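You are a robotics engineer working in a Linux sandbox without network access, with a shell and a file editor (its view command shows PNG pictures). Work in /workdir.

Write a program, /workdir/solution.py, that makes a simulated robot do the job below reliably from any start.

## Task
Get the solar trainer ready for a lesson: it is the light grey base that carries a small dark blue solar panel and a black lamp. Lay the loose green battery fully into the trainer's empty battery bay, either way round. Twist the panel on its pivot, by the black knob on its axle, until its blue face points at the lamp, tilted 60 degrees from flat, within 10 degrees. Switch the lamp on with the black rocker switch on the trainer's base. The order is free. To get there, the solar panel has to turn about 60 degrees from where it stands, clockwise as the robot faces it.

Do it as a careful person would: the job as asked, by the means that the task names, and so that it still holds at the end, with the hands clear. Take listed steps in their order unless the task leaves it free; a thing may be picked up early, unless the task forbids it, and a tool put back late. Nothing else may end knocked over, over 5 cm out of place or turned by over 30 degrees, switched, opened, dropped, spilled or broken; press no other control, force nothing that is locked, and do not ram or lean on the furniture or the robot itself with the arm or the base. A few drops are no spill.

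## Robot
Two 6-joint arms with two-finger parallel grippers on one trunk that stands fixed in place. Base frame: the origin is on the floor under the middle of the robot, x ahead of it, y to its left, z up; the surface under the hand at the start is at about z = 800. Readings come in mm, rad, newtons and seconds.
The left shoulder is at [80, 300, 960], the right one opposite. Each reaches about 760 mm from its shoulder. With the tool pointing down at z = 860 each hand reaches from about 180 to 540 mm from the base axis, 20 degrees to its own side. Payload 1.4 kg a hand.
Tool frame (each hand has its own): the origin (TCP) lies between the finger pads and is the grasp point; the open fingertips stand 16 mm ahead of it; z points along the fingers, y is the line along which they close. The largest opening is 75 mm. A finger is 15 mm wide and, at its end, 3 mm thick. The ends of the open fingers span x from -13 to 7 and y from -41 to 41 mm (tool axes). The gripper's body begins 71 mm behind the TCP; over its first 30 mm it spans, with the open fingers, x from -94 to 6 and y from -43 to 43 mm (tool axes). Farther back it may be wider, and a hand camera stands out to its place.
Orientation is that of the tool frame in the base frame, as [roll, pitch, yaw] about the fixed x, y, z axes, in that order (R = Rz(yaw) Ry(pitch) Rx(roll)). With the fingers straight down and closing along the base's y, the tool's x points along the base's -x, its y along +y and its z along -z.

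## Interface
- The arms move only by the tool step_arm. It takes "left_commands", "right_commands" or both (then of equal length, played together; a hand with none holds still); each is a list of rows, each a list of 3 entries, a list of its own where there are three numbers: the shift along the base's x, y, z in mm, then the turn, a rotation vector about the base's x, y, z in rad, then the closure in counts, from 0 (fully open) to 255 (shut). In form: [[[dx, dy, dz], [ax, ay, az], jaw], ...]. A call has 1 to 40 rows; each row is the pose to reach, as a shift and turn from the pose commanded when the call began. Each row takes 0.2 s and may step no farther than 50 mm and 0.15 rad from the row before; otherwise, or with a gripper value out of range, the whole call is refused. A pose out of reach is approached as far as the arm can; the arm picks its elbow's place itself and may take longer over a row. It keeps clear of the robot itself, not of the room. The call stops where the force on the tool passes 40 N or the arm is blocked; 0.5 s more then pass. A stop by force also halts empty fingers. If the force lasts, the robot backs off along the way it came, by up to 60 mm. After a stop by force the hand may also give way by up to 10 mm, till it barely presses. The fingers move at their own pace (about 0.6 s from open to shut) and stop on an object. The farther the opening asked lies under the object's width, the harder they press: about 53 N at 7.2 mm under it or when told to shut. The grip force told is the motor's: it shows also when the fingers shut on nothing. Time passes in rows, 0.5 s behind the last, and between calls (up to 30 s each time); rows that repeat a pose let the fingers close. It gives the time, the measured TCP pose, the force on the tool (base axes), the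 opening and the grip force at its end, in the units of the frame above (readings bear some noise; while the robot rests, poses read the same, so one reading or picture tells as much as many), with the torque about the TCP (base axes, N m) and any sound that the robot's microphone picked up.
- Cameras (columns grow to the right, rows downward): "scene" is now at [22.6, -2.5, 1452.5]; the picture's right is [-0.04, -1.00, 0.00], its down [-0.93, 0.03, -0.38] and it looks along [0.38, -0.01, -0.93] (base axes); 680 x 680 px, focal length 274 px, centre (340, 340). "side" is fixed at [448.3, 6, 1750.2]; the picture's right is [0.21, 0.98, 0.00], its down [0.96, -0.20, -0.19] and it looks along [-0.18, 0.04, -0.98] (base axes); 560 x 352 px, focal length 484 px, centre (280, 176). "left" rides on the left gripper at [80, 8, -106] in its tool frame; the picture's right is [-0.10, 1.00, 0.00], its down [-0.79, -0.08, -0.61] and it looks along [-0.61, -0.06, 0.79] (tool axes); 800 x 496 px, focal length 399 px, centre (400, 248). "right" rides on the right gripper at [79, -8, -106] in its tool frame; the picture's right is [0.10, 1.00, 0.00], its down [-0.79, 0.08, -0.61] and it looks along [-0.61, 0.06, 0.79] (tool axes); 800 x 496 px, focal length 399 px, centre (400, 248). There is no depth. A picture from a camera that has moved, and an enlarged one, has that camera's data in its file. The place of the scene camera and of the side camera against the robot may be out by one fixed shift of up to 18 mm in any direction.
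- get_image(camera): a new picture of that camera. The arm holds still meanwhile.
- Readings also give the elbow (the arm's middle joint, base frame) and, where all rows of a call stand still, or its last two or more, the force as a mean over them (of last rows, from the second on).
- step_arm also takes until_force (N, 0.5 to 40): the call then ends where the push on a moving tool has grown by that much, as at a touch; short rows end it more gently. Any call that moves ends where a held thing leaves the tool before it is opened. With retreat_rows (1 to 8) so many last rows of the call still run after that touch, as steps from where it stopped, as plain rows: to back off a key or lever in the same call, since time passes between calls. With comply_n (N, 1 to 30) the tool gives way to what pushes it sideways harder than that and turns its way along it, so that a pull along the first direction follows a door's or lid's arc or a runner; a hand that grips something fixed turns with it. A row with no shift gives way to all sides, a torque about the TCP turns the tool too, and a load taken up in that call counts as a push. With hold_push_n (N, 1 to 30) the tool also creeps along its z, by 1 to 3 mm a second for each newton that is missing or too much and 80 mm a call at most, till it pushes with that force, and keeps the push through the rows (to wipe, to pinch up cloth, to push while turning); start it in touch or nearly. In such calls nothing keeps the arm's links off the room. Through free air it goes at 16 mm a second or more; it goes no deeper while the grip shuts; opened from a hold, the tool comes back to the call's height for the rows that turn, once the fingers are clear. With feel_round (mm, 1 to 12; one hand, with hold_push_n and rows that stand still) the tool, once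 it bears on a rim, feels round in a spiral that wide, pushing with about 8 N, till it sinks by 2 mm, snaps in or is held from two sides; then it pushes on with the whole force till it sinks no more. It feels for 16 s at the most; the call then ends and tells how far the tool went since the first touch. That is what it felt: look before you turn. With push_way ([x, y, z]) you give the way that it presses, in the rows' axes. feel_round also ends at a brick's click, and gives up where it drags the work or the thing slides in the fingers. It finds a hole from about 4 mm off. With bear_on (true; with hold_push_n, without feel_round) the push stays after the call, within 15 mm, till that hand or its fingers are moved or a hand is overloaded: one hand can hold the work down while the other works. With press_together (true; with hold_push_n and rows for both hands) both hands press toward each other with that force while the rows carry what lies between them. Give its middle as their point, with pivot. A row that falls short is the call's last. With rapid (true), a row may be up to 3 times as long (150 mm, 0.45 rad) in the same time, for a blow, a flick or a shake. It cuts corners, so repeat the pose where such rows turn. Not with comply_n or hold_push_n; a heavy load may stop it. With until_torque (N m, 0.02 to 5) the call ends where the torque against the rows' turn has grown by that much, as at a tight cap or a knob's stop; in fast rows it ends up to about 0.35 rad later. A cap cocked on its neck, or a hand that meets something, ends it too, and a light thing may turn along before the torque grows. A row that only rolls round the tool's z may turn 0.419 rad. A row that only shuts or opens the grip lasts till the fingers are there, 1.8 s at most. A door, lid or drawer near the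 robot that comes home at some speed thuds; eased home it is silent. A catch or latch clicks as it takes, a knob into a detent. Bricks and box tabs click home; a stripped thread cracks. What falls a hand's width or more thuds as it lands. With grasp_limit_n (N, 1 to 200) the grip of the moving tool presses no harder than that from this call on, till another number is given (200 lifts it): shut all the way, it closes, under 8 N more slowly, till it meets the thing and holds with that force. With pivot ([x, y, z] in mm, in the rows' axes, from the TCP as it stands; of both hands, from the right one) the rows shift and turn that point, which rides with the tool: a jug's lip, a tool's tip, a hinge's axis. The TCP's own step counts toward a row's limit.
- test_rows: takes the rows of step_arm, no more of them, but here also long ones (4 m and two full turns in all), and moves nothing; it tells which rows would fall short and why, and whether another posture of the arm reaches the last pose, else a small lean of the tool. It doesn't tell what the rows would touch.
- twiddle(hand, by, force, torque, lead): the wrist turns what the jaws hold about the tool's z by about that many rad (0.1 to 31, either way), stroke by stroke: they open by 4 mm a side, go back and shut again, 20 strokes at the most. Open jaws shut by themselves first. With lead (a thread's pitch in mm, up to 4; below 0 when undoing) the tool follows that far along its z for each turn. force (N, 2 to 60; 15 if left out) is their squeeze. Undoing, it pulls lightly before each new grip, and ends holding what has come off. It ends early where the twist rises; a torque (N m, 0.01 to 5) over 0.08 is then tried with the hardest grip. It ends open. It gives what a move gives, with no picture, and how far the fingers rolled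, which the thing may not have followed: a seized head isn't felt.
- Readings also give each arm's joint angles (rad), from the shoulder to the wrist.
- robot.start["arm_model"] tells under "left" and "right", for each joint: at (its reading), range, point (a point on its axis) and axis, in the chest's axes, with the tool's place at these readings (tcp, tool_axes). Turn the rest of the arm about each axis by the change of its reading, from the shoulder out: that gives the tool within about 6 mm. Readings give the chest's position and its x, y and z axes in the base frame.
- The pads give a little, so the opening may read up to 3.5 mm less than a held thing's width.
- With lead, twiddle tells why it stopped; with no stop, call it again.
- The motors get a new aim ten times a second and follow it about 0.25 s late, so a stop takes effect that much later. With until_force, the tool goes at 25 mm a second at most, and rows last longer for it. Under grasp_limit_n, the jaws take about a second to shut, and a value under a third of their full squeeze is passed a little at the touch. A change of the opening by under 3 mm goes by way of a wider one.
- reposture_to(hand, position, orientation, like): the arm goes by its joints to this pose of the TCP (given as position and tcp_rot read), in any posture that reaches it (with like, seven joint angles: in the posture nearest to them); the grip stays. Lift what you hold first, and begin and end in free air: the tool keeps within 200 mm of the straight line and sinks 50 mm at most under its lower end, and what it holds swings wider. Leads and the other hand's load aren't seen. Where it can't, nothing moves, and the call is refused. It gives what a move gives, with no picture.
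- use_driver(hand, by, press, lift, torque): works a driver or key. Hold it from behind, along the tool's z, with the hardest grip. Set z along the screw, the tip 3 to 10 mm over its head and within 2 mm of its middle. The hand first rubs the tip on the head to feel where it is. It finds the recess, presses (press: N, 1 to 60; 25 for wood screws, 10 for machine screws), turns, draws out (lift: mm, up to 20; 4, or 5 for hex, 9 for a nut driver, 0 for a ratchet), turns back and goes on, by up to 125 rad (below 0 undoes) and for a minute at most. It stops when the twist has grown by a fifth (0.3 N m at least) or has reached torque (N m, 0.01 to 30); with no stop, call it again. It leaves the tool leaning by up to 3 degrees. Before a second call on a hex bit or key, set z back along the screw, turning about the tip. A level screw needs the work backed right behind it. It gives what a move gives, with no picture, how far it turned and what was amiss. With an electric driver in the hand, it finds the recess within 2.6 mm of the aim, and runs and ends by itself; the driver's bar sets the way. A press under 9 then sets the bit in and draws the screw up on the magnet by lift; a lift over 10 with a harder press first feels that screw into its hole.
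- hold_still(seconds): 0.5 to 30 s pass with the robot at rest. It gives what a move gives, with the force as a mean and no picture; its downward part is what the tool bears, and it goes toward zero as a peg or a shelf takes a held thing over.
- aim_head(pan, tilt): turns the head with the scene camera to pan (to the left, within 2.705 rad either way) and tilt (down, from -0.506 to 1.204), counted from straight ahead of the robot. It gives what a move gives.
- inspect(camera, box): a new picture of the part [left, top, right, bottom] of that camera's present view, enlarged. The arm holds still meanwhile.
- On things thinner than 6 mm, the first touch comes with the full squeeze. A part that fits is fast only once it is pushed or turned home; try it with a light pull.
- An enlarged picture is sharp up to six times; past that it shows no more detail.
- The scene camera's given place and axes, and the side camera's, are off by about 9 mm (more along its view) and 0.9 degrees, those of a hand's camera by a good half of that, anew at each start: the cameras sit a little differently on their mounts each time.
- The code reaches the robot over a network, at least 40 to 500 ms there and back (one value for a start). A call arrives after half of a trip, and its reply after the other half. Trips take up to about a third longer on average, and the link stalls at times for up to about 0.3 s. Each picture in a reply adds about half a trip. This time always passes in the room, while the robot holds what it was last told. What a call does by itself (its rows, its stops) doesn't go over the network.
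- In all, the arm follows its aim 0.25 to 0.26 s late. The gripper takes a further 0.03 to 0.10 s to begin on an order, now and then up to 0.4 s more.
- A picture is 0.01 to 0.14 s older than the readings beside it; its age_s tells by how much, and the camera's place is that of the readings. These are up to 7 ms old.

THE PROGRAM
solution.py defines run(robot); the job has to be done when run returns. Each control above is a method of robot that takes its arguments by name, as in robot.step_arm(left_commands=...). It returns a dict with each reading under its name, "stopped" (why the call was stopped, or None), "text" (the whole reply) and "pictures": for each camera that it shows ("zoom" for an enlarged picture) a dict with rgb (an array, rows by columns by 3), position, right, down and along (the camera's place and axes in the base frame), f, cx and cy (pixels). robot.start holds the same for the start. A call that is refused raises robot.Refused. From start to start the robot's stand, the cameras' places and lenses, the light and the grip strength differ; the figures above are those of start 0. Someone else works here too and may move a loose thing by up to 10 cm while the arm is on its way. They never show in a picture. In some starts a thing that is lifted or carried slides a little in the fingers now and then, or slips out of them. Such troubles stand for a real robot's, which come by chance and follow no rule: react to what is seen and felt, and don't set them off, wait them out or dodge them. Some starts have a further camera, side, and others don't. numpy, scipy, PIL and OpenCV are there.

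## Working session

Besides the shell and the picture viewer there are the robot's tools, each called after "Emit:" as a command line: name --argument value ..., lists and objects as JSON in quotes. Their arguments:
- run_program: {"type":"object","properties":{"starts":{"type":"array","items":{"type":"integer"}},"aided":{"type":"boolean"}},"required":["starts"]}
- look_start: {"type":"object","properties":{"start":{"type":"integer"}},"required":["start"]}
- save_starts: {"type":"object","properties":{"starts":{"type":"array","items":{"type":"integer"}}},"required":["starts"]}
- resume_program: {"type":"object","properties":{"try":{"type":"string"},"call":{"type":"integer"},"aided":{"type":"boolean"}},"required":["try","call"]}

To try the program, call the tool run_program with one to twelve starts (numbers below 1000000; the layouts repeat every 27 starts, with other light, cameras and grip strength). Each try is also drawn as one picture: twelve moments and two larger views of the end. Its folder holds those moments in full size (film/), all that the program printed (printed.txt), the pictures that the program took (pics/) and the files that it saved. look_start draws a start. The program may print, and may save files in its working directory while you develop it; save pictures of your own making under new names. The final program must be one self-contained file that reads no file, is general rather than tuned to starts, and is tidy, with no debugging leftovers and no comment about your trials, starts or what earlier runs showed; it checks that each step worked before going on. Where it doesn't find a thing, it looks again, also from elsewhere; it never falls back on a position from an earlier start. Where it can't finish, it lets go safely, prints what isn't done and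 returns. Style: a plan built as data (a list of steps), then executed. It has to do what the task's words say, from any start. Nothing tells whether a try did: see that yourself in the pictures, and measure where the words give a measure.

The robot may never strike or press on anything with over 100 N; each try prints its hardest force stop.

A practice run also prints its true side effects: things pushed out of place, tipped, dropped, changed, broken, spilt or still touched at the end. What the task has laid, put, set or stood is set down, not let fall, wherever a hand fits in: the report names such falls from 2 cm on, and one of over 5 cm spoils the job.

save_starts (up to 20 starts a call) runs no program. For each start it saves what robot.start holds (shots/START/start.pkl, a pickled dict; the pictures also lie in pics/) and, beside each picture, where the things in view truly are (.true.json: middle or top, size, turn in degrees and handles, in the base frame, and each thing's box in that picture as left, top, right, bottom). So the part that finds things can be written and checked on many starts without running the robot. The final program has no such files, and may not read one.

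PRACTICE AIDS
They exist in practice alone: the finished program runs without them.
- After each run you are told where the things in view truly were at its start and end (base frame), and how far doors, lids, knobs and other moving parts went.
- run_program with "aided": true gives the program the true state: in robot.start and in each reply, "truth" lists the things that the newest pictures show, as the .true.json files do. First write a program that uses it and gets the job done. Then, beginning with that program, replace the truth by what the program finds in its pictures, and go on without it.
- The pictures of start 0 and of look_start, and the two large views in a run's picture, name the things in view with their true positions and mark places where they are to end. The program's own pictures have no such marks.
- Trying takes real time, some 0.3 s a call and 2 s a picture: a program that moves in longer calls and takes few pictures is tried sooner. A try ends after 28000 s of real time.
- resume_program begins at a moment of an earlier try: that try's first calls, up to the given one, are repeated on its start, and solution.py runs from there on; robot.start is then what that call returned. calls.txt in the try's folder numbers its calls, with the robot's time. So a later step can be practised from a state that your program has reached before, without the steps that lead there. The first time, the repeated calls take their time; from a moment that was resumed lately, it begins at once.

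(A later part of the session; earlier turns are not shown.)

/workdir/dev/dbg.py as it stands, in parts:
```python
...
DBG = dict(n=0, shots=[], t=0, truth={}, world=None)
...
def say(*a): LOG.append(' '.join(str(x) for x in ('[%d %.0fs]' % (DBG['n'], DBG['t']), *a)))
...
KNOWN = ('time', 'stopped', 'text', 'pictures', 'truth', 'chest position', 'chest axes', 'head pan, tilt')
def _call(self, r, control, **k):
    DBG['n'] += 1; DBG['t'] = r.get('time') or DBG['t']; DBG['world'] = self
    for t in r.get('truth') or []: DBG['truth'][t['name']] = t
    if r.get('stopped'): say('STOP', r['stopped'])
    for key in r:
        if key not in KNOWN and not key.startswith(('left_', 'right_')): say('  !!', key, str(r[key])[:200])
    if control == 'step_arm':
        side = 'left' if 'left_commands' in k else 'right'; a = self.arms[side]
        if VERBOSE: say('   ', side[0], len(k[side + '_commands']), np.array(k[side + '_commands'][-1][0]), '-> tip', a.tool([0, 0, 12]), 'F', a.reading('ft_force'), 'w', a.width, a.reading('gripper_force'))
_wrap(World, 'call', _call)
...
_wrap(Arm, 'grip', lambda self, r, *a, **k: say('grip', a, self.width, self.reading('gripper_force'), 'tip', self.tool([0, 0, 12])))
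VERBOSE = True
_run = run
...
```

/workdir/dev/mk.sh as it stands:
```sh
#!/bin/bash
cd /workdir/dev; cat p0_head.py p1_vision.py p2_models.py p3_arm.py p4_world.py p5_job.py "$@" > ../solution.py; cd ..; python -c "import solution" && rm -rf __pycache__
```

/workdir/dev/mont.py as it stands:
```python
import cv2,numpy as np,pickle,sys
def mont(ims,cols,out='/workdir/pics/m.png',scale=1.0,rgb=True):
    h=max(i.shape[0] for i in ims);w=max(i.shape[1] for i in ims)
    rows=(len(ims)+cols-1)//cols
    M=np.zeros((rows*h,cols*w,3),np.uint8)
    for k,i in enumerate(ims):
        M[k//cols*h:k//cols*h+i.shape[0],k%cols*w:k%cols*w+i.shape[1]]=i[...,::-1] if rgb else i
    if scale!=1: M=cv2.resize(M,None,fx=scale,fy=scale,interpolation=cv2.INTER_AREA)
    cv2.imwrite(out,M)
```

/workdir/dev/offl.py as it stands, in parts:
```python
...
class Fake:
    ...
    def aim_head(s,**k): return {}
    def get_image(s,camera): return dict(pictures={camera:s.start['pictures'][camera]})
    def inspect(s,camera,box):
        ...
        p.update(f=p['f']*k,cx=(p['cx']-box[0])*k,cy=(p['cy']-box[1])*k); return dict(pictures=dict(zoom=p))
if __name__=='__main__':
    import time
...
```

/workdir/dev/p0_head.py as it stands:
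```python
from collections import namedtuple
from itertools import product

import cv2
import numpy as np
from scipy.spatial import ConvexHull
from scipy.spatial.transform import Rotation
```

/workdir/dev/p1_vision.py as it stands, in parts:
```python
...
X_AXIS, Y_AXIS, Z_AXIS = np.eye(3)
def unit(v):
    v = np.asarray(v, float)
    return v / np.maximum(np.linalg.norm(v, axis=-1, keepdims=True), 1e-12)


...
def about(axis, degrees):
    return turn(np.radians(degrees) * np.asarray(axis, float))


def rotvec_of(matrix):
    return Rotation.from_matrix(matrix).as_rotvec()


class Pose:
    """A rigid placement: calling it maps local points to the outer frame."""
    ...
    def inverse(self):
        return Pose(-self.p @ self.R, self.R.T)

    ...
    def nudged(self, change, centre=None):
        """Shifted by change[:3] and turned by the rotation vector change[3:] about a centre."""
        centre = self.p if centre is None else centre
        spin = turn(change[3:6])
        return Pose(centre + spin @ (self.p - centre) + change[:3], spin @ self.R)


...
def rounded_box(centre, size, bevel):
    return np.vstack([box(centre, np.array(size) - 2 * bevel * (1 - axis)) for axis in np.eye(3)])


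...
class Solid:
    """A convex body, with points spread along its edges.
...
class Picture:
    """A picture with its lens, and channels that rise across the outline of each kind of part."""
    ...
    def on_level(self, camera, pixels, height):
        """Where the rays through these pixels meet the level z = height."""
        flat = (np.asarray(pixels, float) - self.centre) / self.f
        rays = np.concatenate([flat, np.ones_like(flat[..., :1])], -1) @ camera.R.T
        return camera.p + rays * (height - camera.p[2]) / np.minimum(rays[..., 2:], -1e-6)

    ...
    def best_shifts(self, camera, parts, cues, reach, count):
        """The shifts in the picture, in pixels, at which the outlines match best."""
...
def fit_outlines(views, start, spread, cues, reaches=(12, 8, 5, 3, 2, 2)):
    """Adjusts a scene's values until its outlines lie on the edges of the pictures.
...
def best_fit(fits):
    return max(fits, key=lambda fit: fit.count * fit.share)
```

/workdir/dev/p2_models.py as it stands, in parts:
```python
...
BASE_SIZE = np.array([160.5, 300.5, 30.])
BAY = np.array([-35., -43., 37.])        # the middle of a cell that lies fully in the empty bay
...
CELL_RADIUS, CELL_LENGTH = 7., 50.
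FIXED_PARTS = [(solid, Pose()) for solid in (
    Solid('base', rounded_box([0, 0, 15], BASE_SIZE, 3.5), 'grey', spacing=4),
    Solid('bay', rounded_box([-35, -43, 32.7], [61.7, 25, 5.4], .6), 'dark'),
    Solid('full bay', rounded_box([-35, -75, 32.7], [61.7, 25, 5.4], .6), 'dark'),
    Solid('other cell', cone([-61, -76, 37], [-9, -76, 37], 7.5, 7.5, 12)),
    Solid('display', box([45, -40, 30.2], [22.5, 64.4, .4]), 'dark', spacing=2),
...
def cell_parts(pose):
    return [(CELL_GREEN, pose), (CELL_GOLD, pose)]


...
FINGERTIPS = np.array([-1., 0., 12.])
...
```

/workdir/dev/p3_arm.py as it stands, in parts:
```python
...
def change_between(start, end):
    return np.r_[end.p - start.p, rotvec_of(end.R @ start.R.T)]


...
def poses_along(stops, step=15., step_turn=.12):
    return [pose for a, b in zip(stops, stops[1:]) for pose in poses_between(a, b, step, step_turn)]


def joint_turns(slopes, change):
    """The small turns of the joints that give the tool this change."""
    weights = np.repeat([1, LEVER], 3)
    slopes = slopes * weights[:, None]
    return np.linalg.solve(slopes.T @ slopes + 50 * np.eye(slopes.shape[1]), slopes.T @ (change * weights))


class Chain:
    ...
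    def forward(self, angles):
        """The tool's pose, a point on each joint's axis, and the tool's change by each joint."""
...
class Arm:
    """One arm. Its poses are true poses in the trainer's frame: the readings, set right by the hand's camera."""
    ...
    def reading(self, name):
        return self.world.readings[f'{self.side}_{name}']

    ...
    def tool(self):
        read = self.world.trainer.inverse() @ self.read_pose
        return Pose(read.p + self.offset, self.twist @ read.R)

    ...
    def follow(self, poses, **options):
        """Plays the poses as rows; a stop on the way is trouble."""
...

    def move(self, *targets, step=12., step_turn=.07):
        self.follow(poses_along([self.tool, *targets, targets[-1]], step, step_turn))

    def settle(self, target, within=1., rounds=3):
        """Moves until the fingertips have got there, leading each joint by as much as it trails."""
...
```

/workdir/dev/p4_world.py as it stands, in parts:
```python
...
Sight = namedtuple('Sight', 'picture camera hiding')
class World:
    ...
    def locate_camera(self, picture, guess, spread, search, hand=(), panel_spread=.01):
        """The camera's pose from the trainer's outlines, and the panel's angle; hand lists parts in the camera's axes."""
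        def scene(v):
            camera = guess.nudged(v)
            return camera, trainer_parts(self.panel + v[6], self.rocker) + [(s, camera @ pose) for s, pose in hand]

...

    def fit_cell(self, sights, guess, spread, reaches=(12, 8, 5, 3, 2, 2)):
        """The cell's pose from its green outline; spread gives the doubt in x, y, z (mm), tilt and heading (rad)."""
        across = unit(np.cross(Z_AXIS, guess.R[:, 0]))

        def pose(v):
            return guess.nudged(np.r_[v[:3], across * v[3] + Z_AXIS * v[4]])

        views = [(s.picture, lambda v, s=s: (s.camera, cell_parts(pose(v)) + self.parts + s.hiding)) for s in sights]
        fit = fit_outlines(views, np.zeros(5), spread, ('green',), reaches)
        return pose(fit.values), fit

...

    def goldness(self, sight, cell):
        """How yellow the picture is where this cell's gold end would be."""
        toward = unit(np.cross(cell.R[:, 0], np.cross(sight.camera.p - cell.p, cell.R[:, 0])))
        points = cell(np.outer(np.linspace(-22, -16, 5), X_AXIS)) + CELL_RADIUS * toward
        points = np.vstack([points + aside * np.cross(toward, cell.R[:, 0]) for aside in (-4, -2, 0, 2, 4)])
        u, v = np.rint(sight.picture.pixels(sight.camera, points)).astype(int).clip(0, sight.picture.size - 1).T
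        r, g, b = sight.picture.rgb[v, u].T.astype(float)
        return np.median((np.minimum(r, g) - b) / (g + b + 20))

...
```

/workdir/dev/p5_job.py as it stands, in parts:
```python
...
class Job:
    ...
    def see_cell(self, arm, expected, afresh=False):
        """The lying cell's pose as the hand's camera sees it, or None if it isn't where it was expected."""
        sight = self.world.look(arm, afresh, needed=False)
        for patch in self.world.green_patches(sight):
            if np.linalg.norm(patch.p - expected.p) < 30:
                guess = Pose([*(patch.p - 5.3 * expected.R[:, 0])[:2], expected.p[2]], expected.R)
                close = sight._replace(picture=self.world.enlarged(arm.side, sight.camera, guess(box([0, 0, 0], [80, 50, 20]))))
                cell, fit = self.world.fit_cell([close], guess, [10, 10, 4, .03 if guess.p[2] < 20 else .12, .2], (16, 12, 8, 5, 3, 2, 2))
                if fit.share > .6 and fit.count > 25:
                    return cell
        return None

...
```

```bash
cd /workdir/runs; grep -v '^ \|Traceback' 008_start0/log.txt | tail -n +8 | cut -c1-200; grep -v '^ \|Traceback' 008_start1/log.txt | tail -n +8| cut -c1-200; ls 008_start0/pics | tail -8;  ls 008_start1/pics | tail -8; cd ../dev; cat > show.py <<'EOF'
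import sys,glob,cv2
from mont import mont
# show.py cols scale run:pattern ...
cols=int(sys.argv[1]);sc=float(sys.argv[2]);ims=[]
for a in sys.argv[3:]:
    run,pats=a.split(':')
    for pat in pats.split(','):
        sel=None
        if '@' in pat: pat,sel=pat.split('@')
        fs=sorted(glob.glob(f'/workdir/runs/*{run}/{pat}'))
        if sel: fs=fs[-int(sel):]
        for f in fs:
            if f.endswith(('png','jpg')):
                im=cv2.imread(f)
                if im.shape[0]>500: im=cv2.resize(im,None,fx=496/im.shape[0],fy=496/im.shape[0],interpolation=cv2.INTER_AREA)
                cv2.putText(im,f.split('/runs/')[1],(5,im.shape[0]-8),0,.55,(255,255,0),2); ims.append(im)
mont(ims,cols,scale=sc,rgb=False)
EOF
python show.py 2 .8 '008_start0:ov_*@4' '008_start1:ov_*@2'
```

```text
[4 6s] mount right [  78.1   -9.7 -104.3]
[6 8s]   !! taken 
[7 8s]   !! 4.79 times; it has an f, cx and cy of its own 
[7 8s] cam 0.89/722 [ 2.5 10.3 -1.9] [-0.1  0.7 -1.7] panel 0.0
[7 8s] trainer [453.9 126.  800. ] [ 0.   0.  -0.3]
[8 8s]   !! 4.82 times; it has an f, cx and cy of its own 
[8 8s] cam 0.88/716 [-0.1  0.  -0.2] [-0. -0. -0.] panel 0.0
[8 8s] panel 0.0 0.0
[9 16s]   !! left joints allow a turn about the tool's z of [1.745, -2.443]
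[9 16s]     l 26 [ 230.  -103.6  -34.9] -> tip [ 46.  122.2 126.8] F [-8.1, -3.1, -0.1] w 39.8 0.1
[10 16s]   !! taken 
[10 16s] cam 0.85/162 [ 5.1 -0.5  7.6] [-0.5  2.1  1.1] panel 0.0
[11 19s]   !! left joints allow a turn about the tool's z of [1.92, -2.269]
[11 19s]     l 9 [  1.2 -37.4 -29.2] -> tip [53.1 84.9 95.4] F [7.2, 2.6, -0.5] w 39.8 0.1
[12 20s]   !! left joints allow a turn about the tool's z of [1.92, -2.269]
[12 20s]     l 2 [0.2 3.5 4.5] -> tip [53.3 86.4 99.7] F [4.4, 2.1, -1.3] w 39.8 0.1
[13 20s]   !! taken 
[13 20s] cam 0.83/171 [-0.4 -2.5 -2.8] [-0.1  0.2 -0.4] panel 0.0
[14 22s]   !! left joints allow a turn about the tool's z of [2.094, -2.094]
[14 22s]     l 5 [  2.4 -16.2  -8. ] -> tip [55.2 68.7 88.8] F [6.5, 2.5, -0.6] w 39.8 0.0
[15 22s]   !! taken 
[15 22s] cam 0.97/170 [-0.1  1.3 -0.7] [-0.   0.2  0.2] panel 0.0
[16 24s]   !! left joints allow a turn about the tool's z of [2.094, -2.094]
[16 24s]     l 4 [  1.3 -14.9  -6.1] -> tip [56.  55.3 83.5] F [5.6, 1.5, 0.3] w 39.8 0.0
[17 25s]   !! left joints allow a turn about the tool's z of [2.094, -2.094]
[17 25s]     l 2 [ 0.7  3.3 -3.1] -> tip [56.8 57.5 86.2] F [-3.5, -1.6, 0.4] w 39.8 0.0
[18 26s]   !! left joints allow a turn about the tool's z of [2.094, -2.094]
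[18 26s]     l 3 [-1.2 -0.8 -6.7] -> tip [55.5 57.  80.3] F [-8.4, -1.8, -0.1] w 39.8 0.0
[19 29s]   !! left joints allow a turn about the tool's z of [2.094, -2.094]
[19 29s]     l 4 [0. 0. 0.] -> tip [55.3 57.6 78.7] F [-4.5, -0.2, 0.5] w 23.7 26.6
[19 29s] grip (0,) 23.7 26.6 tip [55.3 57.6 78.7]
[20 29s]   !! taken 
[20 29s] cam 0.94/137 [ 0.5 -1.2  0.4] [ 0.  -0.  -0.2] panel 0.0
[21 33s]   !! left joints allow a turn about the tool's z of [2.269, -1.92]
[21 33s]     l 15 [-0.  -3.9  2.9] -> tip [57.6 56.9 78.8] F [0.5, 0.1, 0.5] w 23.7 25.7
[22 33s]   !! taken 
[22 33s] cam 0.96/355 [-3.5  0.8 -1.8] [ 0.4 -0.5  0.3] panel 38.1
[23 36s]   !! left joints allow a turn about the tool's z of [2.269, -1.745]
[23 36s]     l 9 [-0.  -2.8  0.4] -> tip [54.8 60.3 77.8] F [-7.2, 2.7, -1.0] w 23.7 26.0
[24 36s]   !! taken 
[24 36s] cam 0.99/288 [-0.1  0.1 -1.1] [ 0.1 -0.4 -0. ] panel 59.7
[25 38s]   !! left joints allow a turn about the tool's z of [2.269, -1.745]
[25 38s]     l 4 [0. 0. 0.] -> tip [54.3 61.8 75. ] F [-1.1, 1.2, -1.0] w 39.8 0.1
[25 38s] grip (40,) 39.8 0.1 tip [54.3 61.8 75. ]
[26 42s]   !! left joints allow a turn about the tool's z of [2.443, -1.745]
[26 42s]     l 10 [-17.9 -22.9  53. ] -> tip [ 37.9  42.6 119.7] F [-0.5, 0.7, -0.6] w 39.8 0.0
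[27 46s]   !! left joints allow a turn about the tool's z of [1.92, -2.618]
[27 46s]     l 21 [-219.1  195.7   34.4] -> tip [-181.9  232.7  157.6] F [-2.0, -1.5, -2.5] w 39.8 0.0
[28 46s]   !! 4.82 times; it has an f, cx and cy of its own 
[28 46s] cam 0.89/725 [-0.4  0.7  0.3] [-0.1 -0.  -0. ] panel 59.7
[28 46s] panel 60.0 59.8
[29 46s]   !! taken 
[30 46s]   !! 5.97 times; it has an f, cx and cy of its own 
[30 46s] cell 0.67/66 [-105.4 -260.7    7. ] yaw 178.9 tilt 0.0 true [-115. -260.    7.] -90.0 90
[30 46s] cell 0.69/68 [-115.5 -260.8    7. ] yaw -0.3 tilt 0.2 true [-115. -260.    7.] -90.0 90
[31 54s]   !! left joints allow a turn about the tool's z of [3.142, -1.047]
[31 54s]     l 27 [  61.2 -493.6 -112.8] -> tip [-115.4 -261.1   54.6] F [-3.2, 6.1, -1.5] w 27.9 0.1
[32 54s]   !! taken 
[32 54s] cam 0.80/219 [-5.  -2.1 -2.6] [1.9 0.  0. ] panel 60.0
[33 54s]   !! 2.64 times; it has an f, cx and cy of its own 
[33 54s] cell 0.94/88 [-121.  -268.5   10. ] yaw 1.0 tilt 0.9 true [-115. -260.    7.] -90.0 90
[34 57s]   !! left joints allow a turn about the tool's z of [3.142, -0.873]
[34 57s]     l 6 [ -1.2  -7.4 -25. ] -> tip [-120.2 -268.3   28.4] F [1.5, -0.6, 1.2] w 27.9 0.1
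[35 58s]   !! left joints allow a turn about the tool's z of [3.142, -0.873]
[35 58s]     l 2 [-2.2 -0.3 -2. ] -> tip [-120.5 -268.8   26.5] F [-0.5, 1.3, 2.2] w 27.9 0.1
[36 58s]   !! taken 
[36 58s] cam 0.73/143 [ 1.8  1.8 -2.8] [-0.2 -0.4  0.2] panel 60.0
[37 58s]   !! 2.92 times; it has an f, cx and cy of its own 
[37 58s] cell 0.89/84 [-121.8 -267.9   10.3] yaw 0.9 tilt 0.3 true [-115. -260.    7.] -90.0 90
[38 61s]   !! left joints allow a turn about the tool's z of [3.142, -0.873]
[38 61s]     l 3 [ -4.5  -0.7 -10.4] -> tip [-123.1 -266.7   12. ] F [-1.5, 4.8, 1.1] w 27.9 0.0
[39 62s]   !! left joints allow a turn about the tool's z of [3.142, -0.873]
[39 62s]     l 3 [ 3.4 -0.7  6.7] -> tip [-122.6 -267.1   12. ] F [0.0, 2.1, 0.8] w 27.9 0.0
[40 62s]   !! taken 
[40 62s] cam 0.68/119 [-0.6 -0.6 -0.5] [ 0.1  0.  -0.1] panel 60.0
[41 62s]   !! 3.39 times; it has an f, cx and cy of its own 
[41 62s] cell 0.34/32 [-100.5 -267.2    9.1] yaw 1.1 tilt 0.1 true [-115. -260.    7.] -90.0 90
<run_path>.Trouble: the cell is no longer where it was

[4 6s] mount right [  88.7   -7.9 -105.9]
[6 7s]   !! taken 
[7 7s]   !! 4.28 times; it has an f, cx and cy of its own 
[7 7s] cam 0.90/731 [-20.1   7.3   8.8] [ 0.  -0.3 -1.7] panel 0.0
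[7 7s] trainer [486.9 177.8 800. ] [ 0.   0.  -0.3]
[8 7s]   !! 4.42 times; it has an f, cx and cy of its own 
[8 7s] cam 0.90/730 [-0.1  0.1 -0. ] [-0. -0. -0.] panel 0.0
[8 7s] panel 0.2 0.0
[9 14s]   !! left joints allow a turn about the tool's z of [1.745, -2.269]
[9 14s]     l 22 [254.7 -59.9 -26.6] -> tip [ 39.8 115.6 132.6] F [-7.5, -2.6, -1.0] w 40.1 0.1
[10 14s]   !! taken 
[10 14s] cam 0.79/179 [-12.9   3.3  -2.3] [-0.6 -1.8 -0.5] panel 0.2
[11 18s]   !! left joints allow a turn about the tool's z of [2.094, -2.094]
[11 18s]     l 11 [ 20.5 -30.  -42.6] -> tip [49.5 87.4 95.4] F [0.8, 0.6, 1.8] w 40.1 0.0
[12 18s]   !! taken 
[12 18s] cam 0.79/130 [-1.8 -0.2  0.2] [-0.1  0.1  0.1] panel 0.2
[13 20s]   !! left joints allow a turn about the tool's z of [2.094, -2.094]
[13 20s]     l 5 [  6.9 -16.5  -4.3] -> tip [53.5 68.4 84.4] F [4.1, 2.9, -0.9] w 40.1 0.0
[14 22s]   !! left joints allow a turn about the tool's z of [2.094, -2.094]
[14 22s]     l 2 [-1.1  3.6  3.1] -> tip [50.9 69.9 84.8] F [4.4, 1.7, -2.5] w 40.1 0.3
[15 22s]   !! left joints allow a turn about the tool's z of [2.094, -2.094]
[15 22s]     l 2 [ 4.  -0.8  4.2] -> tip [54.6 69.7 89.6] F [0.5, 0.4, -0.6] w 40.1 0.0
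[16 22s]   !! taken 
[16 22s] cam 0.85/135 [ 0.4 -0.6 -0.6] [-0.   0.2 -0.1] panel 0.2
[17 25s]   !! left joints allow a turn about the tool's z of [2.269, -1.92]
[17 25s]     l 4 [  2.2 -14.   -7.9] -> tip [57.7 56.  81.8] F [7.6, 4.2, -0.7] w 40.1 0.0
[18 26s]   !! left joints allow a turn about the tool's z of [2.094, -1.92]
[18 26s]     l 2 [-0.6  3.5 -3.8] -> tip [57.2 57.6 84.9] F [-4.0, -2.0, -0.4] w 40.1 0.0
[19 27s]   !! left joints allow a turn about the tool's z of [2.269, -1.92]
[19 27s]     l 2 [-0.8 -1.9 -5.1] -> tip [57.4 56.7 84.5] F [-2.5, -0.9, 0.5] w 40.1 0.1
[20 29s]   !! left joints allow a turn about the tool's z of [2.269, -1.92]
[20 29s]     l 4 [0. 0. 0.] -> tip [56.9 57.9 80.2] F [1.2, 1.8, 0.6] w 23.6 28.3
[20 29s] grip (0,) 23.6 28.3 tip [56.9 57.9 80.2]
[21 29s]   !! taken 
[21 29s] cam 0.67/96 [-1.1  0.1 -0.6] [-0.1 -0.5  0.1] panel 0.2
[22 33s]   !! left joints allow a turn about the tool's z of [2.269, -1.92]
[22 33s]     l 15 [-0.  -4.5  4.5] -> tip [57.1 59.3 80.2] F [-3.8, 0.7, -0.7] w 23.6 27.7
[23 33s]   !! taken 
[23 33s] cam 0.96/309 [2.2 1.6 2.7] [ 0.2  1.6 -0.9] panel 39.7
[24 36s]   !! left joints allow a turn about the tool's z of [2.269, -1.92]
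[24 36s]     l 8 [-0.  -3.1  0.9] -> tip [56.7 61.4 79.9] F [-6.3, 1.2, -1.2] w 23.6 27.7
[25 36s]   !! taken 
[25 36s] cam 0.95/286 [ 1.2 -0.5  0.8] [-0.   0.8 -0.4] panel 60.7
[26 38s]   !! left joints allow a turn about the tool's z of [2.269, -1.92]
[26 38s]     l 4 [0. 0. 0.] -> tip [56.6 60.8 79.5] F [-0.5, -1.3, 0.3] w 39.5 0.1
[26 38s] grip (40,) 39.5 0.1 tip [56.6 60.8 79.5]
[27 42s]   !! left joints allow a turn about the tool's z of [2.269, -1.92]
[27 42s]     l 13 [-20.1   4.8  77.3] -> tip [ 35.5  62.8 144.1] F [-0.1, 0.4, -1.7] w 39.5 0.1
[28 46s]   !! left joints allow a turn about the tool's z of [1.92, -2.443]
[28 46s]     l 18 [-249.9  118.9    9.3] -> tip [-213.1  183.2  163.2] F [1.1, 0.4, 0.5] w 39.5 0.1
[29 46s]   !! 4.42 times; it has an f, cx and cy of its own 
[29 46s] cam 0.91/737 [-0.6 -0.1  0.5] [-0. -0.  0.] panel 60.7
[29 46s] panel 60.8 60.8
[30 46s]   !! taken 
[31 46s]   !! 6.02 times; it has an f, cx and cy of its own 
[31 46s] cell 0.86/84 [-105.2 -260.3    6.9] yaw -179.5 tilt 0.1 true [-115. -260.    7.] -90.0 90
[31 46s] cell 0.98/94 [-115.4 -260.3    6.9] yaw 0.2 tilt 0.7 true [-115. -260.    7.] -90.0 90
[32 53s]   !! left joints allow a turn about the tool's z of [2.967, -1.047]
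[32 53s]     l 25 [  93.1 -443.9 -118.4] -> tip [-115.6 -261.7   50.4] F [-3.6, 6.0, -0.8] w 28.0 0.1
[33 53s]   !! taken 
[33 53s] cam 0.81/203 [-7.2 -8.2  3.9] [1.3 1.  0.5] panel 60.8
[34 53s]   !! 2.64 times; it has an f, cx and cy of its own 
[34 53s] cell 0.91/87 [-123.4 -268.2   11.4] yaw 0.5 tilt 0.1 true [-115. -260.    7.] -90.0 90
[35 56s]   !! left joints allow a turn about the tool's z of [3.142, -1.047]
[35 56s]     l 6 [  0.   -1.  -26.3] -> tip [-123.3 -270.7   28.4] F [1.2, 0.6, 2.3] w 28.0 0.0
[36 57s]   !! left joints allow a turn about the tool's z of [2.967, -1.047]
[36 57s]     l 2 [0.8 3.5 0.4] -> tip [-125.1 -266.4   19.5] F [3.9, -6.6, -0.5] w 28.0 0.0
[37 57s]   !! taken 
[37 57s] cam 0.72/129 [-0.3  0.6 -1.9] [-0.3 -0.3 -0. ] panel 60.8
[38 57s]   !! 3.16 times; it has an f, cx and cy of its own 
[38 57s] cell 0.41/39 [-104.  -267.9   10.1] yaw 0.8 tilt -0.1 true [-115. -260.    7.] -90.0 90
<run_path>.Trouble: the cell is no longer where it was

044_left.json
044_left.png
045_zoom.json
045_zoom.png
049_left.json
049_left.png
050_zoom.json
050_zoom.png
041_left.json
041_left.png
042_zoom.json
042_zoom.png
045_left.json
045_left.png
046_zoom.json
046_zoom.png
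```

View /workdir/pics/m.png

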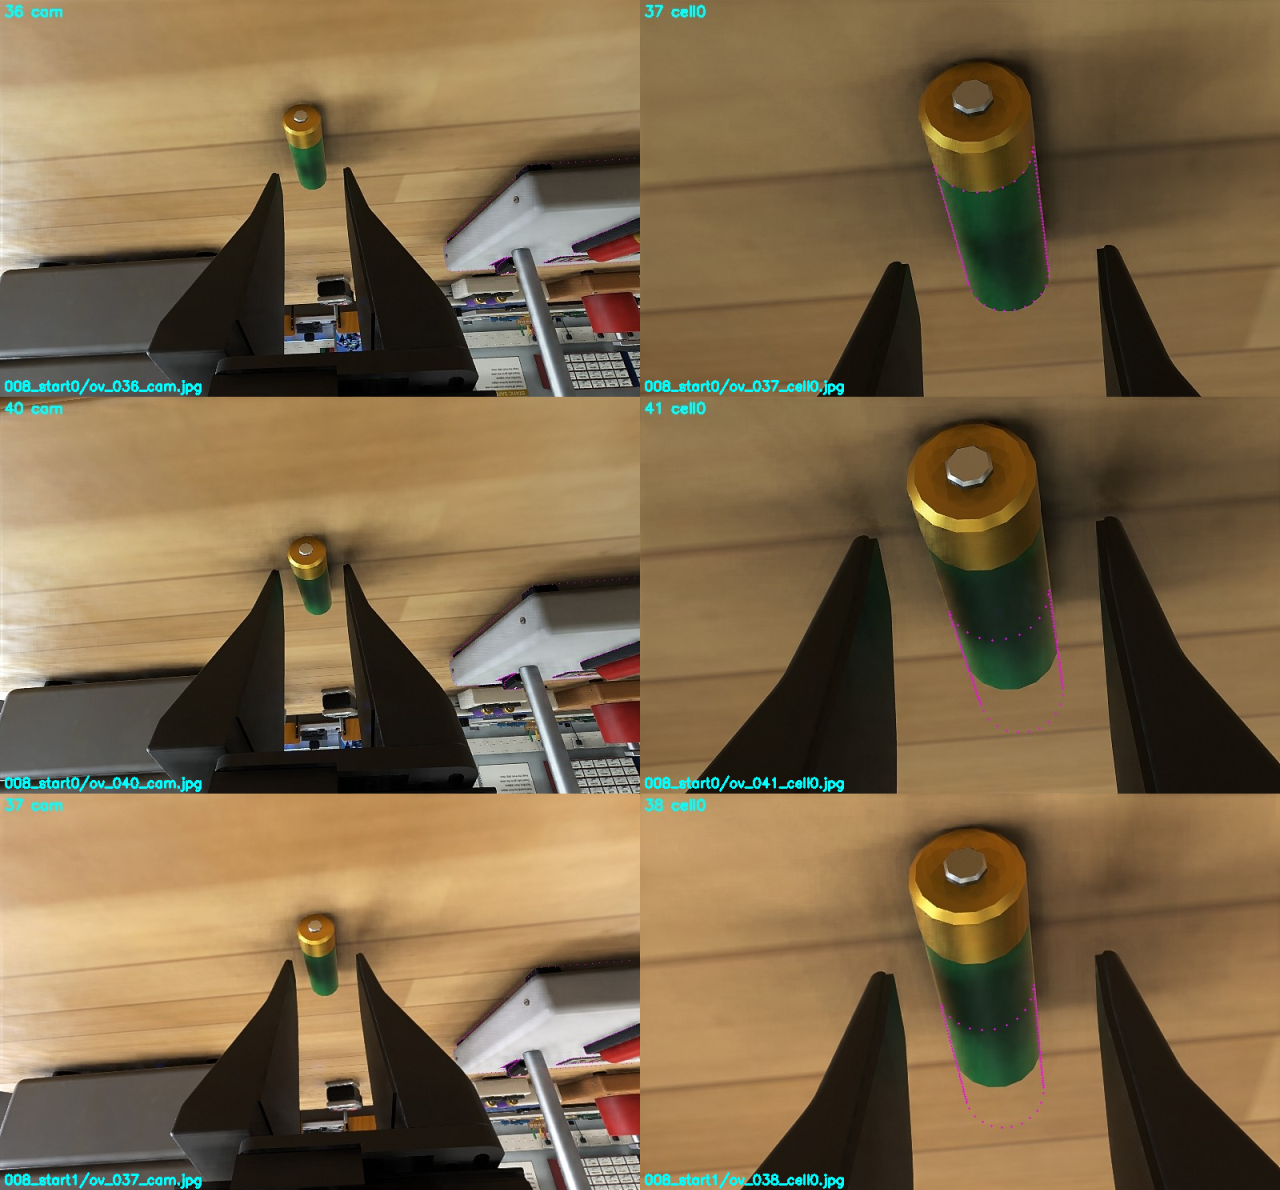

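```bash
cd /workdir/dev && python -c "
from mont import mont
import cv2
a=cv2.imread('/workdir/runs/008_start0/ov_036_cam.jpg');b=cv2.imread('/workdir/runs/008_start0/pics/044_left.png')
c=cv2.imread('/workdir/runs/008_start1/ov_033_cam.jpg');d=cv2.imread('/workdir/runs/006_start0/ov_053_cam.jpg')
z=lambda a,y,x:cv2.resize(a[y:y+190,x:x+270],None,fx=3,fy=3,interpolation=cv2.INTER_CUBIC)
mont([z(a,180,530),z(b,180,530),z(c,150,530),d],2,rgb=False)
"
```

```text
(no output)
```

View /workdir/pics/m.png

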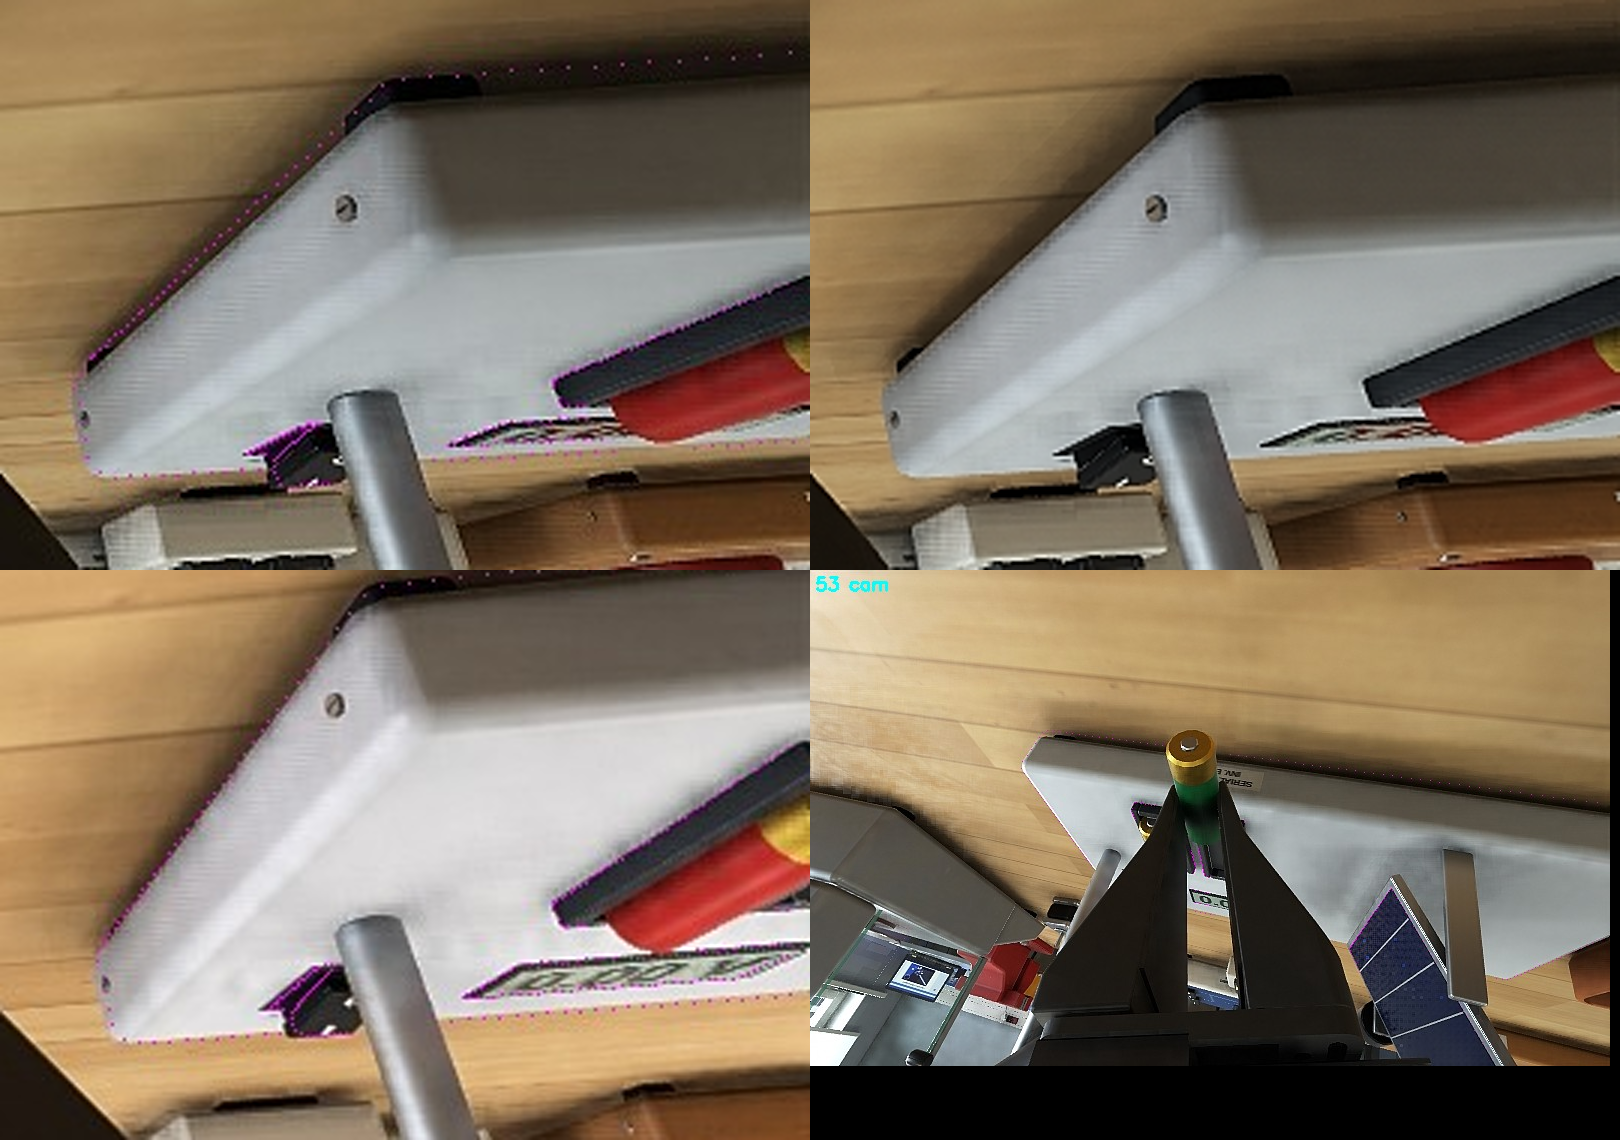

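```bash
cd /workdir/dev && cat > rep.py <<'EOF'
exec(open('offl.py').read().split("if __name__")[0])
import glob,os
def load(run):
    d=glob.glob(f'/workdir/runs/*{run}')[0]
    calls=[l.split() for l in open(d+'/calls.txt') if l[0].isdigit()]
    ns=[int(c[0]) for c in calls if c[-1] in('get_image','inspect')]
    fs=[f for f in sorted(glob.glob(d+'/pics/*.png'),key=lambda f:int(os.path.basename(f).split('_')[0])) if '/000_' not in f]
    assert len(ns)==len(fs),(len(ns),len(fs))
    def pic(n):
        f=fs[ns.index(n)]; j=json.load(open(f[:-4]+'.json')); j['rgb']=cv2.imread(f)[...,::-1].copy(); return Picture(j)
    shots={(s['n'],s['tag']):s for s in pickle.load(open(d+'/shots.pkl','rb'))}
    return pic,shots
EOF
cat > t5.py <<'EOF'
exec(open('rep.py').read())
w=Job(Fake(0)).world; w.panel=60
cases=[('008_start0',32,33),('008_start0',36,37),('008_start1',33,34),('006_start0',36,37),('006_start0',45,46)]
mounts={'008_start0':[79.4,11.3,-99.9]}
for foot,bev in((0,3.5),(2,3.5),(3,3.5),(3,2.5),(4,3.5),(4,2),(5,3.5)):
    FIXED_PARTS[0]=(Solid('base',rounded_box([0,0,15+foot/2],BASE_SIZE-[0,0,foot],bev),'grey',spacing=4),Pose())
    out=''
    for run,n,m in cases:
        pic,shots=load(run); cam=Pose(*shots[n,'cam']['cam']); p=pic(n)
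        for k in range(3): cam,fit=w.locate_camera(p,cam,(15,.06),0)
        old=Pose(*shots[n,'cam']['cam']); g=cam@old.inverse()@Pose([-121,-268,10])
        c,f=w.fit_cell([Sight(pic(m),cam,[])],g,[10,10,10,.05,.2])
        out+=' | %.2f %s'%(fit.share,c.p-[-115,-260,7])
    print(foot,bev,out)
EOF
python t5.py
```

```text
0 3.5  | 0.79 [-6.7 -8.4  3.4] | 0.83 [-12.8 -12.7   4.6] | 0.81 [-9.3 -8.2  5.1] | 0.76 [-5.4 -8.6  3.5] | 0.76 [-13.8 -11.9   7.7]
2 3.5  | 0.75 [ 0.  -1.2 -0.1] | 0.87 [-7.7 -7.8  3.8] | 0.76 [-0.7 -0.1  1.3] | 0.87 [-0.4 -5.3  1.4] | 0.86 [-5.  -6.7  2.4]
3 3.5  | 0.87 [-0.6 -1.9  0.4] | 0.89 [-5.2 -5.   2.5] | 0.91 [-1.6 -0.7  1.7] | 0.86 [-0.3 -3.5  0.8] | 0.89 [-2.9 -4.1  1.2]
3 2.5  | 0.72 [-0.1 -1.3  0.1] | 0.85 [-7.3 -7.3  3.7] | 0.85 [-5.3 -4.5  4.3] | 0.85 [-1.5 -5.5  2.4] | 0.85 [-4.3 -6.4  2.2]
4 3.5  | 0.89 [ 0.4 -1.3 -0.1] | 0.89 [-3.3 -2.   1.4] | 0.93 [-0.6 -0.3  1.3] | 0.87 [ 0.5 -1.7 -0.1] | 0.89 [-1.  -1.3 -0.2]
4 2  | 0.79 [-0.9 -2.1  0.8] | 0.86 [-6.  -5.5  3. ] | 0.84 [-4.9 -3.6  3.9] | 0.84 [-1.6 -4.6  2.3] | 0.84 [-3.6 -5.1  1.9]
5 3.5  | 0.91 [ 1.6  0.8 -1.5] | 0.87 [-1.7  1.   0.5] | 0.90 [0.  1.6 0.3] | 0.88 [ 1.5 -0.  -1.2] | 0.88 [ 0.8  1.5 -1.7]
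```

```bash
cd /workdir/dev && python - <<'EOF'
s=open('p2_models.py').read()
s=s.replace("Solid('base', rounded_box([0, 0, 15], BASE_SIZE, 3.5), 'grey', spacing=4),","Solid('base', rounded_box([0, 0, 17.15], [*BASE_SIZE[:2], 25.7], 3.5), 'grey', spacing=4),")
open('p2_models.py','w').write(s)
s=open('p4_world.py').read()
a=s.index('    def fit_cell('); b=s.index('    def goldness(')
s=s[:a]+'''    def fit_cell(self, sights, guess, spread, search=8.):
        """The cell's pose from its green outline, sought so many mm round a guess.

        spread gives the doubt of the guess in x, y, z (mm), tilt and heading (rad).
        """
        across = unit(np.cross(Z_AXIS, guess.R[:, 0]))

        def pose(v):
            return guess.nudged(np.r_[v[:3], across * v[3] + Z_AXIS * v[4]])

        views = [(s.picture, lambda v, s=s: (s.camera, cell_parts(pose(v)) + self.parts + s.hiding)) for s in sights]
        (picture, scene), camera = views[0], sights[0].camera
        per_mm = picture.f / np.linalg.norm(guess.p - camera.p)
        shifts = picture.best_shifts(*scene(np.zeros(5)), ('green',), search * per_mm, 2)
        starts = [np.zeros(3), *(shifts @ camera.R[:, :2].T / per_mm)]
        fit = best_fit([fit_outlines(views, [*start, 0, 0], spread, ('green',)) for start in starts])
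        return pose(fit.values), fit

    def green_patches(self, sight):
        """Poses of the middles of level green rods, one for each green patch of about a cell's size."""
        picture, camera = sight.picture, sight.camera
        r, g, b = cv2.split(cv2.GaussianBlur(picture.rgb, (0, 0), .7).astype(np.float32))
        count, labels = cv2.connectedComponents(((g > 1.35 * r + 6) & (g > 1.1 * b + 3)).astype(np.uint8))
        guesses = []
        for label in np.flatnonzero(np.bincount(labels.ravel(), minlength=count)[1:] >= 8) + 1:
            pixels = np.argwhere(labels == label)[:, ::-1]
            on_base = (abs(picture.on_level(camera, pixels.mean(0), BAY[2])[:2]) < BASE_SIZE[:2] / 2).all()
            level = BAY[2] if on_base else CELL_RADIUS
            points = picture.on_level(camera, pixels, level + .7 * CELL_RADIUS)
            variances, axes = np.linalg.eigh(np.cov(points[:, :2].T))
            if 18 < np.sqrt(12 * variances[1]) < 70 and 5 < np.sqrt(12 * max(variances[0], 0)) < 32:
                guesses.append(Pose([*points.mean(0)[:2], level], about(Z_AXIS, np.degrees(np.arctan2(axes[1, 1], axes[0, 1])))))
        return guesses

'''+s[b:]
open('p4_world.py','w').write(s)
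s=open('p5_job.py').read()
s=s.replace(", .2], (16, 12, 8, 5, 3, 2, 2))",", .2])")
open('p5_job.py','w').write(s)
s=open('p3_arm.py').read()
s=s.replace("""    def move(self, *targets, step=12., step_turn=.07):
        self.follow(poses_along([self.tool, *targets, targets[-1]], step, step_turn))""","""    def move(self, *targets, step=12., step_turn=.07):
        self.follow(poses_along([self.tool, *targets], step, step_turn) + [targets[-1]] * 3)""")
open('p3_arm.py','w').write(s)
s=open('dbg.py').read()
s=s.replace("if key not in KNOWN and not key.startswith(('left_', 'right_')):","if key not in KNOWN and not key.startswith(('left_', 'right_', 'taken')) and 'joints allow' not in key and 'times;' not in key:")
s=s.replace("        if VERBOSE: say('   ', side[0], len(k[side + '_commands']), np.array(k[side + '_commands'][-1][0]), '-> tip', a.tool([0, 0, 12]), 'F', a.reading('ft_force'), 'w', a.width, a.reading('gripper_force'))",
"""        row = k[side + '_commands'][-1]
        aim = DBG.setdefault(side, None) or Pose(self.robot.start[side + '_position'], Rotation.from_euler('xyz', self.robot.start[side + '_tcp_rot']).as_matrix())
        aim = DBG[side] = a.read_pose if r.get('stopped') else aim.nudged(np.r_[row[0], row[1]])
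        e = joint_turns(a.chain.forward(a.angles)[2], change_between(a.read_pose, aim))
        dq = (a.angles - DBG.get(side + 'q', a.angles)) * 1e3; DBG[side + 'q'] = a.angles
        I = lambda v: ' '.join('%d' % round(x) for x in v)
        if VERBOSE: say('  ', side[0], len(k[side + '_commands']), np.array(row[0]), 'tip', a.tool(FINGERTIPS), 'F', I(a.reading('ft_force')), 'w', a.width, *(['| dq', I(dq), '| e', I(e * 1e3), '| lag', I(a.lag * 1e3)] if JOINTS else []))""")
s=s.replace("VERBOSE = True","VERBOSE = JOINTS = True\n_settle = Arm.settle\ndef settle(self, target, *a, **k):\n    _settle(self, target, *a, **k); say('settled, off', self.tool(FINGERTIPS) - target(FINGERTIPS), np.degrees(change_between(target, self.tool)[3:]))\nArm.settle = settle")
open('dbg.py','w').write(s)
EOF
cat > t6.py <<'EOF'
exec(open('rep.py').read())
w=Job(Fake(0)).world; w.panel=60
import time
for run,n,m in [('008_start0',32,33),('008_start0',36,37),('008_start0',40,41),('008_start1',37,38),('006_start0',45,46),('006_start0',86,87)]:
    pic,shots=load(run); cam=Pose(*shots[n,'cam']['cam']); p=pic(n)
    cam,fit=w.locate_camera(p,cam,(15,.06),0); t=time.time()
    for g in w.green_patches(Sight(p,cam,[])):
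        g=Pose(g.p-[5.3,0,0])
        c,f=w.fit_cell([Sight(pic(m),cam,[])],g,[10,10,4,.03 if g.p[2]<20 else .12,.2])
        print(run,n,g.p,c.p,np.degrees(rotvec_of(c.R)),f.share,f.count,time.time()-t)
EOF
python t6.py; ./mk.sh dbg.py
```

```text
008_start0 32 [-116.3 -260.     7. ] [-114.5 -260.8    6.8] [ 0.  -1.1  0.2] 0.90625 87 0.07735109329223633
008_start0 36 [-117.  -261.3    7. ] [-117.6 -261.2    8.1] [ 0.  -0.2  0.1] 0.8936170212765957 84 0.0752866268157959
008_start0 40 [-112.2 -262.5    7. ] [-116.6 -262.     7.5] [ 0.  -0.4  0.1] 0.4787234042553192 45 0.07361221313476562
008_start1 37 [-114.6 -261.6    7. ] [-117.3 -261.     7.7] [ 0.  -0.1 -0.2] 0.7021276595744681 66 0.07113933563232422
006_start0 45 [-117.1 -260.5    7. ] [-116.2 -260.6    7. ] [ 0.  -1.  -0.3] 0.8191489361702128 77 0.07068371772766113
006_start0 86 [-25.3 -46.8  37. ] [-29.9 -46.   39.7] [ 0.  -8.  -4.6] 0.9270833333333334 89 0.0714881420135498
```

Emit:
run_program --starts '[0,1]' --aided true

```text
start 0: the program ran to its end; ended at 68 s after 41 calls; force stops 0; side effects: none; picture: runs/009_start0/film.png
truly, at the start (base frame, mm): green cell middle [335.0, -130.0, 807.0], turned -90.0 degrees; solar trainer right cell bay top [415.0, 87.0, 830.0], turned 90.0 degrees; solar panel middle [445.0, 190.0, 882.0], turned to 0.0 degrees (shut 0.0, open 80.0); solar trainer lamp switch middle [489.0, 20.0, 835.0], turned to -7.0 degrees (shut -7.0, open 7.0); distance sensor middle [428.0, 358.0, 811.0], turned 89.0 degrees; servo middle [431.0, 426.0, 825.0], turned 92.0 degrees; rover kit tray middle [440.0, 470.0, 815.0], turned 90.0 degrees; solar trainer middle [450.0, 130.0, 896.0], turned 90.0 degrees; robot wheel middle [492.0, 454.0, 816.0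], turned 89.0 degrees; motor driver module middle [418.0, 490.0, 809.0], turned 91.0 degrees; small motor middle [504.0, 514.0, 812.0], turned 90.0 degrees; red cell middle [415.0, 53.0, 837.0], turned -90.0 degrees; small motor middle [503.0, 553.0, 812.0], turned 90.0 degrees; lab balance side door middle [630.0, -229.0, 992.0], slid to 0.0 (shut 0.0, open 108.0); purple cell middle [767.0, 124.0, 837.0], turned -90.0 degrees; stepper motor middle [690.0, -130.0, 828.0], turned 105.0 degrees
truly, at the end (base frame, mm): green cell middle [335.0, -130.0, 807.0], turned -90.0 degrees; solar trainer right cell bay top [415.0, 87.0, 830.0], turned 90.0 degrees; solar panel middle [445.0, 190.0, 882.0], turned to 59.4 degrees (shut 0.0, open 80.0); solar trainer lamp switch middle [489.0, 20.0, 835.0], turned to -7.0 degrees (shut -7.0, open 7.0); red cell middle [415.0, 53.0, 837.0], turned -90.0 degrees; solar trainer middle [450.0, 130.0, 896.0], turned 90.0 degrees; lab balance side door middle [630.0, -229.0, 992.0], slid to 0.0 (shut 0.0, open 108.0); stepper motor middle [690.0, -130.0, 828.0], turned 105.0 degrees; heat sink middle [770.0, -50.0, 814.0], turned 90.0 degrees
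truly, parts that move: solar panel turns from 0 (shut) to 80 (open) degrees: 0 at the start, 0 to 59.4 on the way, 59.4 at the end; solar trainer lamp switch turns from -7 (shut) to 7 (open) degrees: -7 at the start, -7 to -7 on the way, -7 at the end; lab balance side door slides from 0 (shut) to 108 (open) mm: 0 at the start, 0 to 0 on the way, 0 at the end; dynamo crank turns from 0 (shut) to 360 (open) degrees: 0 at the start, 0 to 0 on the way, 0 at the end
y_cell()
    ~~~~~~~~~~~~^^
  File "solution.py", line 929, in lay_cell
    self.pick_cell(arm, cell, grip)
    ~~~~~~~~~~~~~~^^^^^^^^^^^^^^^^^
  File "solution.py", line 899, in pick_cell
    raise Trouble('the cell is no longer where it was')
<run_path>.Trouble: the cell is no longer where it was

start 1: the program ran to its end; ended at 155 s after 99 calls; force stops 0; side effects: none; picture: runs/009_start1/film.png
truly, at the start (base frame, mm): green cell middle [385.0, -80.0, 807.0], turned -90.0 degrees; solar trainer right cell bay top [465.0, 137.0, 830.0], turned 90.0 degrees; solar panel middle [495.0, 240.0, 882.0], turned to 0.0 degrees (shut 0.0, open 80.0); solar trainer lamp switch middle [539.0, 70.0, 835.0], turned to -7.0 degrees (shut -7.0, open 7.0); distance sensor middle [478.0, 408.0, 811.0], turned 89.0 degrees; solar trainer middle [500.0, 180.0, 896.0], turned 90.0 degrees; servo middle [481.0, 476.0, 825.0], turned 92.0 degrees; red cell middle [465.0, 103.0, 837.0], turned -90.0 degrees; rover kit tray middle [490.0, 520.0, 815.0], turned 90.0 degrees; motor driver module middle [468.0, 540.0, 809.0], turned 91.0 degrees; robot wheel middle [542.0, 504.0, 816.0], turned 89.0 degrees; small motor middle [554.0, 564.0, 812.0], turned 90.0 degrees; small motor middle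 [553.0, 603.0, 812.0], turned 90.0 degrees; lab balance side door middle [680.0, -179.0, 992.0], slid to 0.0 (shut 0.0, open 108.0); purple cell middle [817.0, 174.0, 837.0], turned -90.0 degrees
truly, at the end (base frame, mm): green cell middle [466.0, 136.0, 837.0], turned -90.0 degrees; solar trainer right cell bay top [465.0, 137.0, 830.0], turned 90.0 degrees; solar panel middle [495.0, 240.0, 882.0], turned to 59.0 degrees (shut 0.0, open 80.0); solar trainer lamp switch middle [539.0, 70.0, 835.0], turned to 7.0 degrees (shut -7.0, open 7.0); distance sensor middle [478.0, 408.0, 811.0], turned 89.0 degrees; servo middle [481.0, 476.0, 825.0], turned 92.0 degrees; rover kit tray middle [490.0, 520.0, 815.0], turned 90.0 degrees; solar trainer middle [500.0, 180.0, 896.0], turned 90.0 degrees; robot wheel middle [542.0, 504.0, 816.0], turned 89.0 degrees; red cell middle [465.0, 103.0, 837.0], turned -90.0 degrees; small motor middle [554.0, 564.0, 812.0], turned 90.0 degrees; balance pan middle [679.0, -280.0, 893.0], turned 90.0 degrees
truly, parts that move: solar panel turns from 0 (shut) to 80 (open) degrees: 0 at the start, 0 to 59 on the way, 59 at the end; solar trainer lamp switch turns from -7 (shut) to 7 (open) degrees: -7 at the start, -7 to 7 on the way, 7 at the end; lab balance side door slides from 0 (shut) to 108 (open) mm: 0 at the start, 0 to 0 on the way, 0 at the end; dynamo crank turns from 0 (shut) to 360 (open) degrees: 0 at the start, 0 to 0 on the way, 0 at the end; logic trainer power switch turns from -7 (shut) to 7 (open) degrees: -7 at the start, -7 to -7 on the way, -7 at the end; logic trainer a switch turns from -7 (shut) to 7 (open) degrees: -7 at the start, -7 to -7 on the way, -7 at the end
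```

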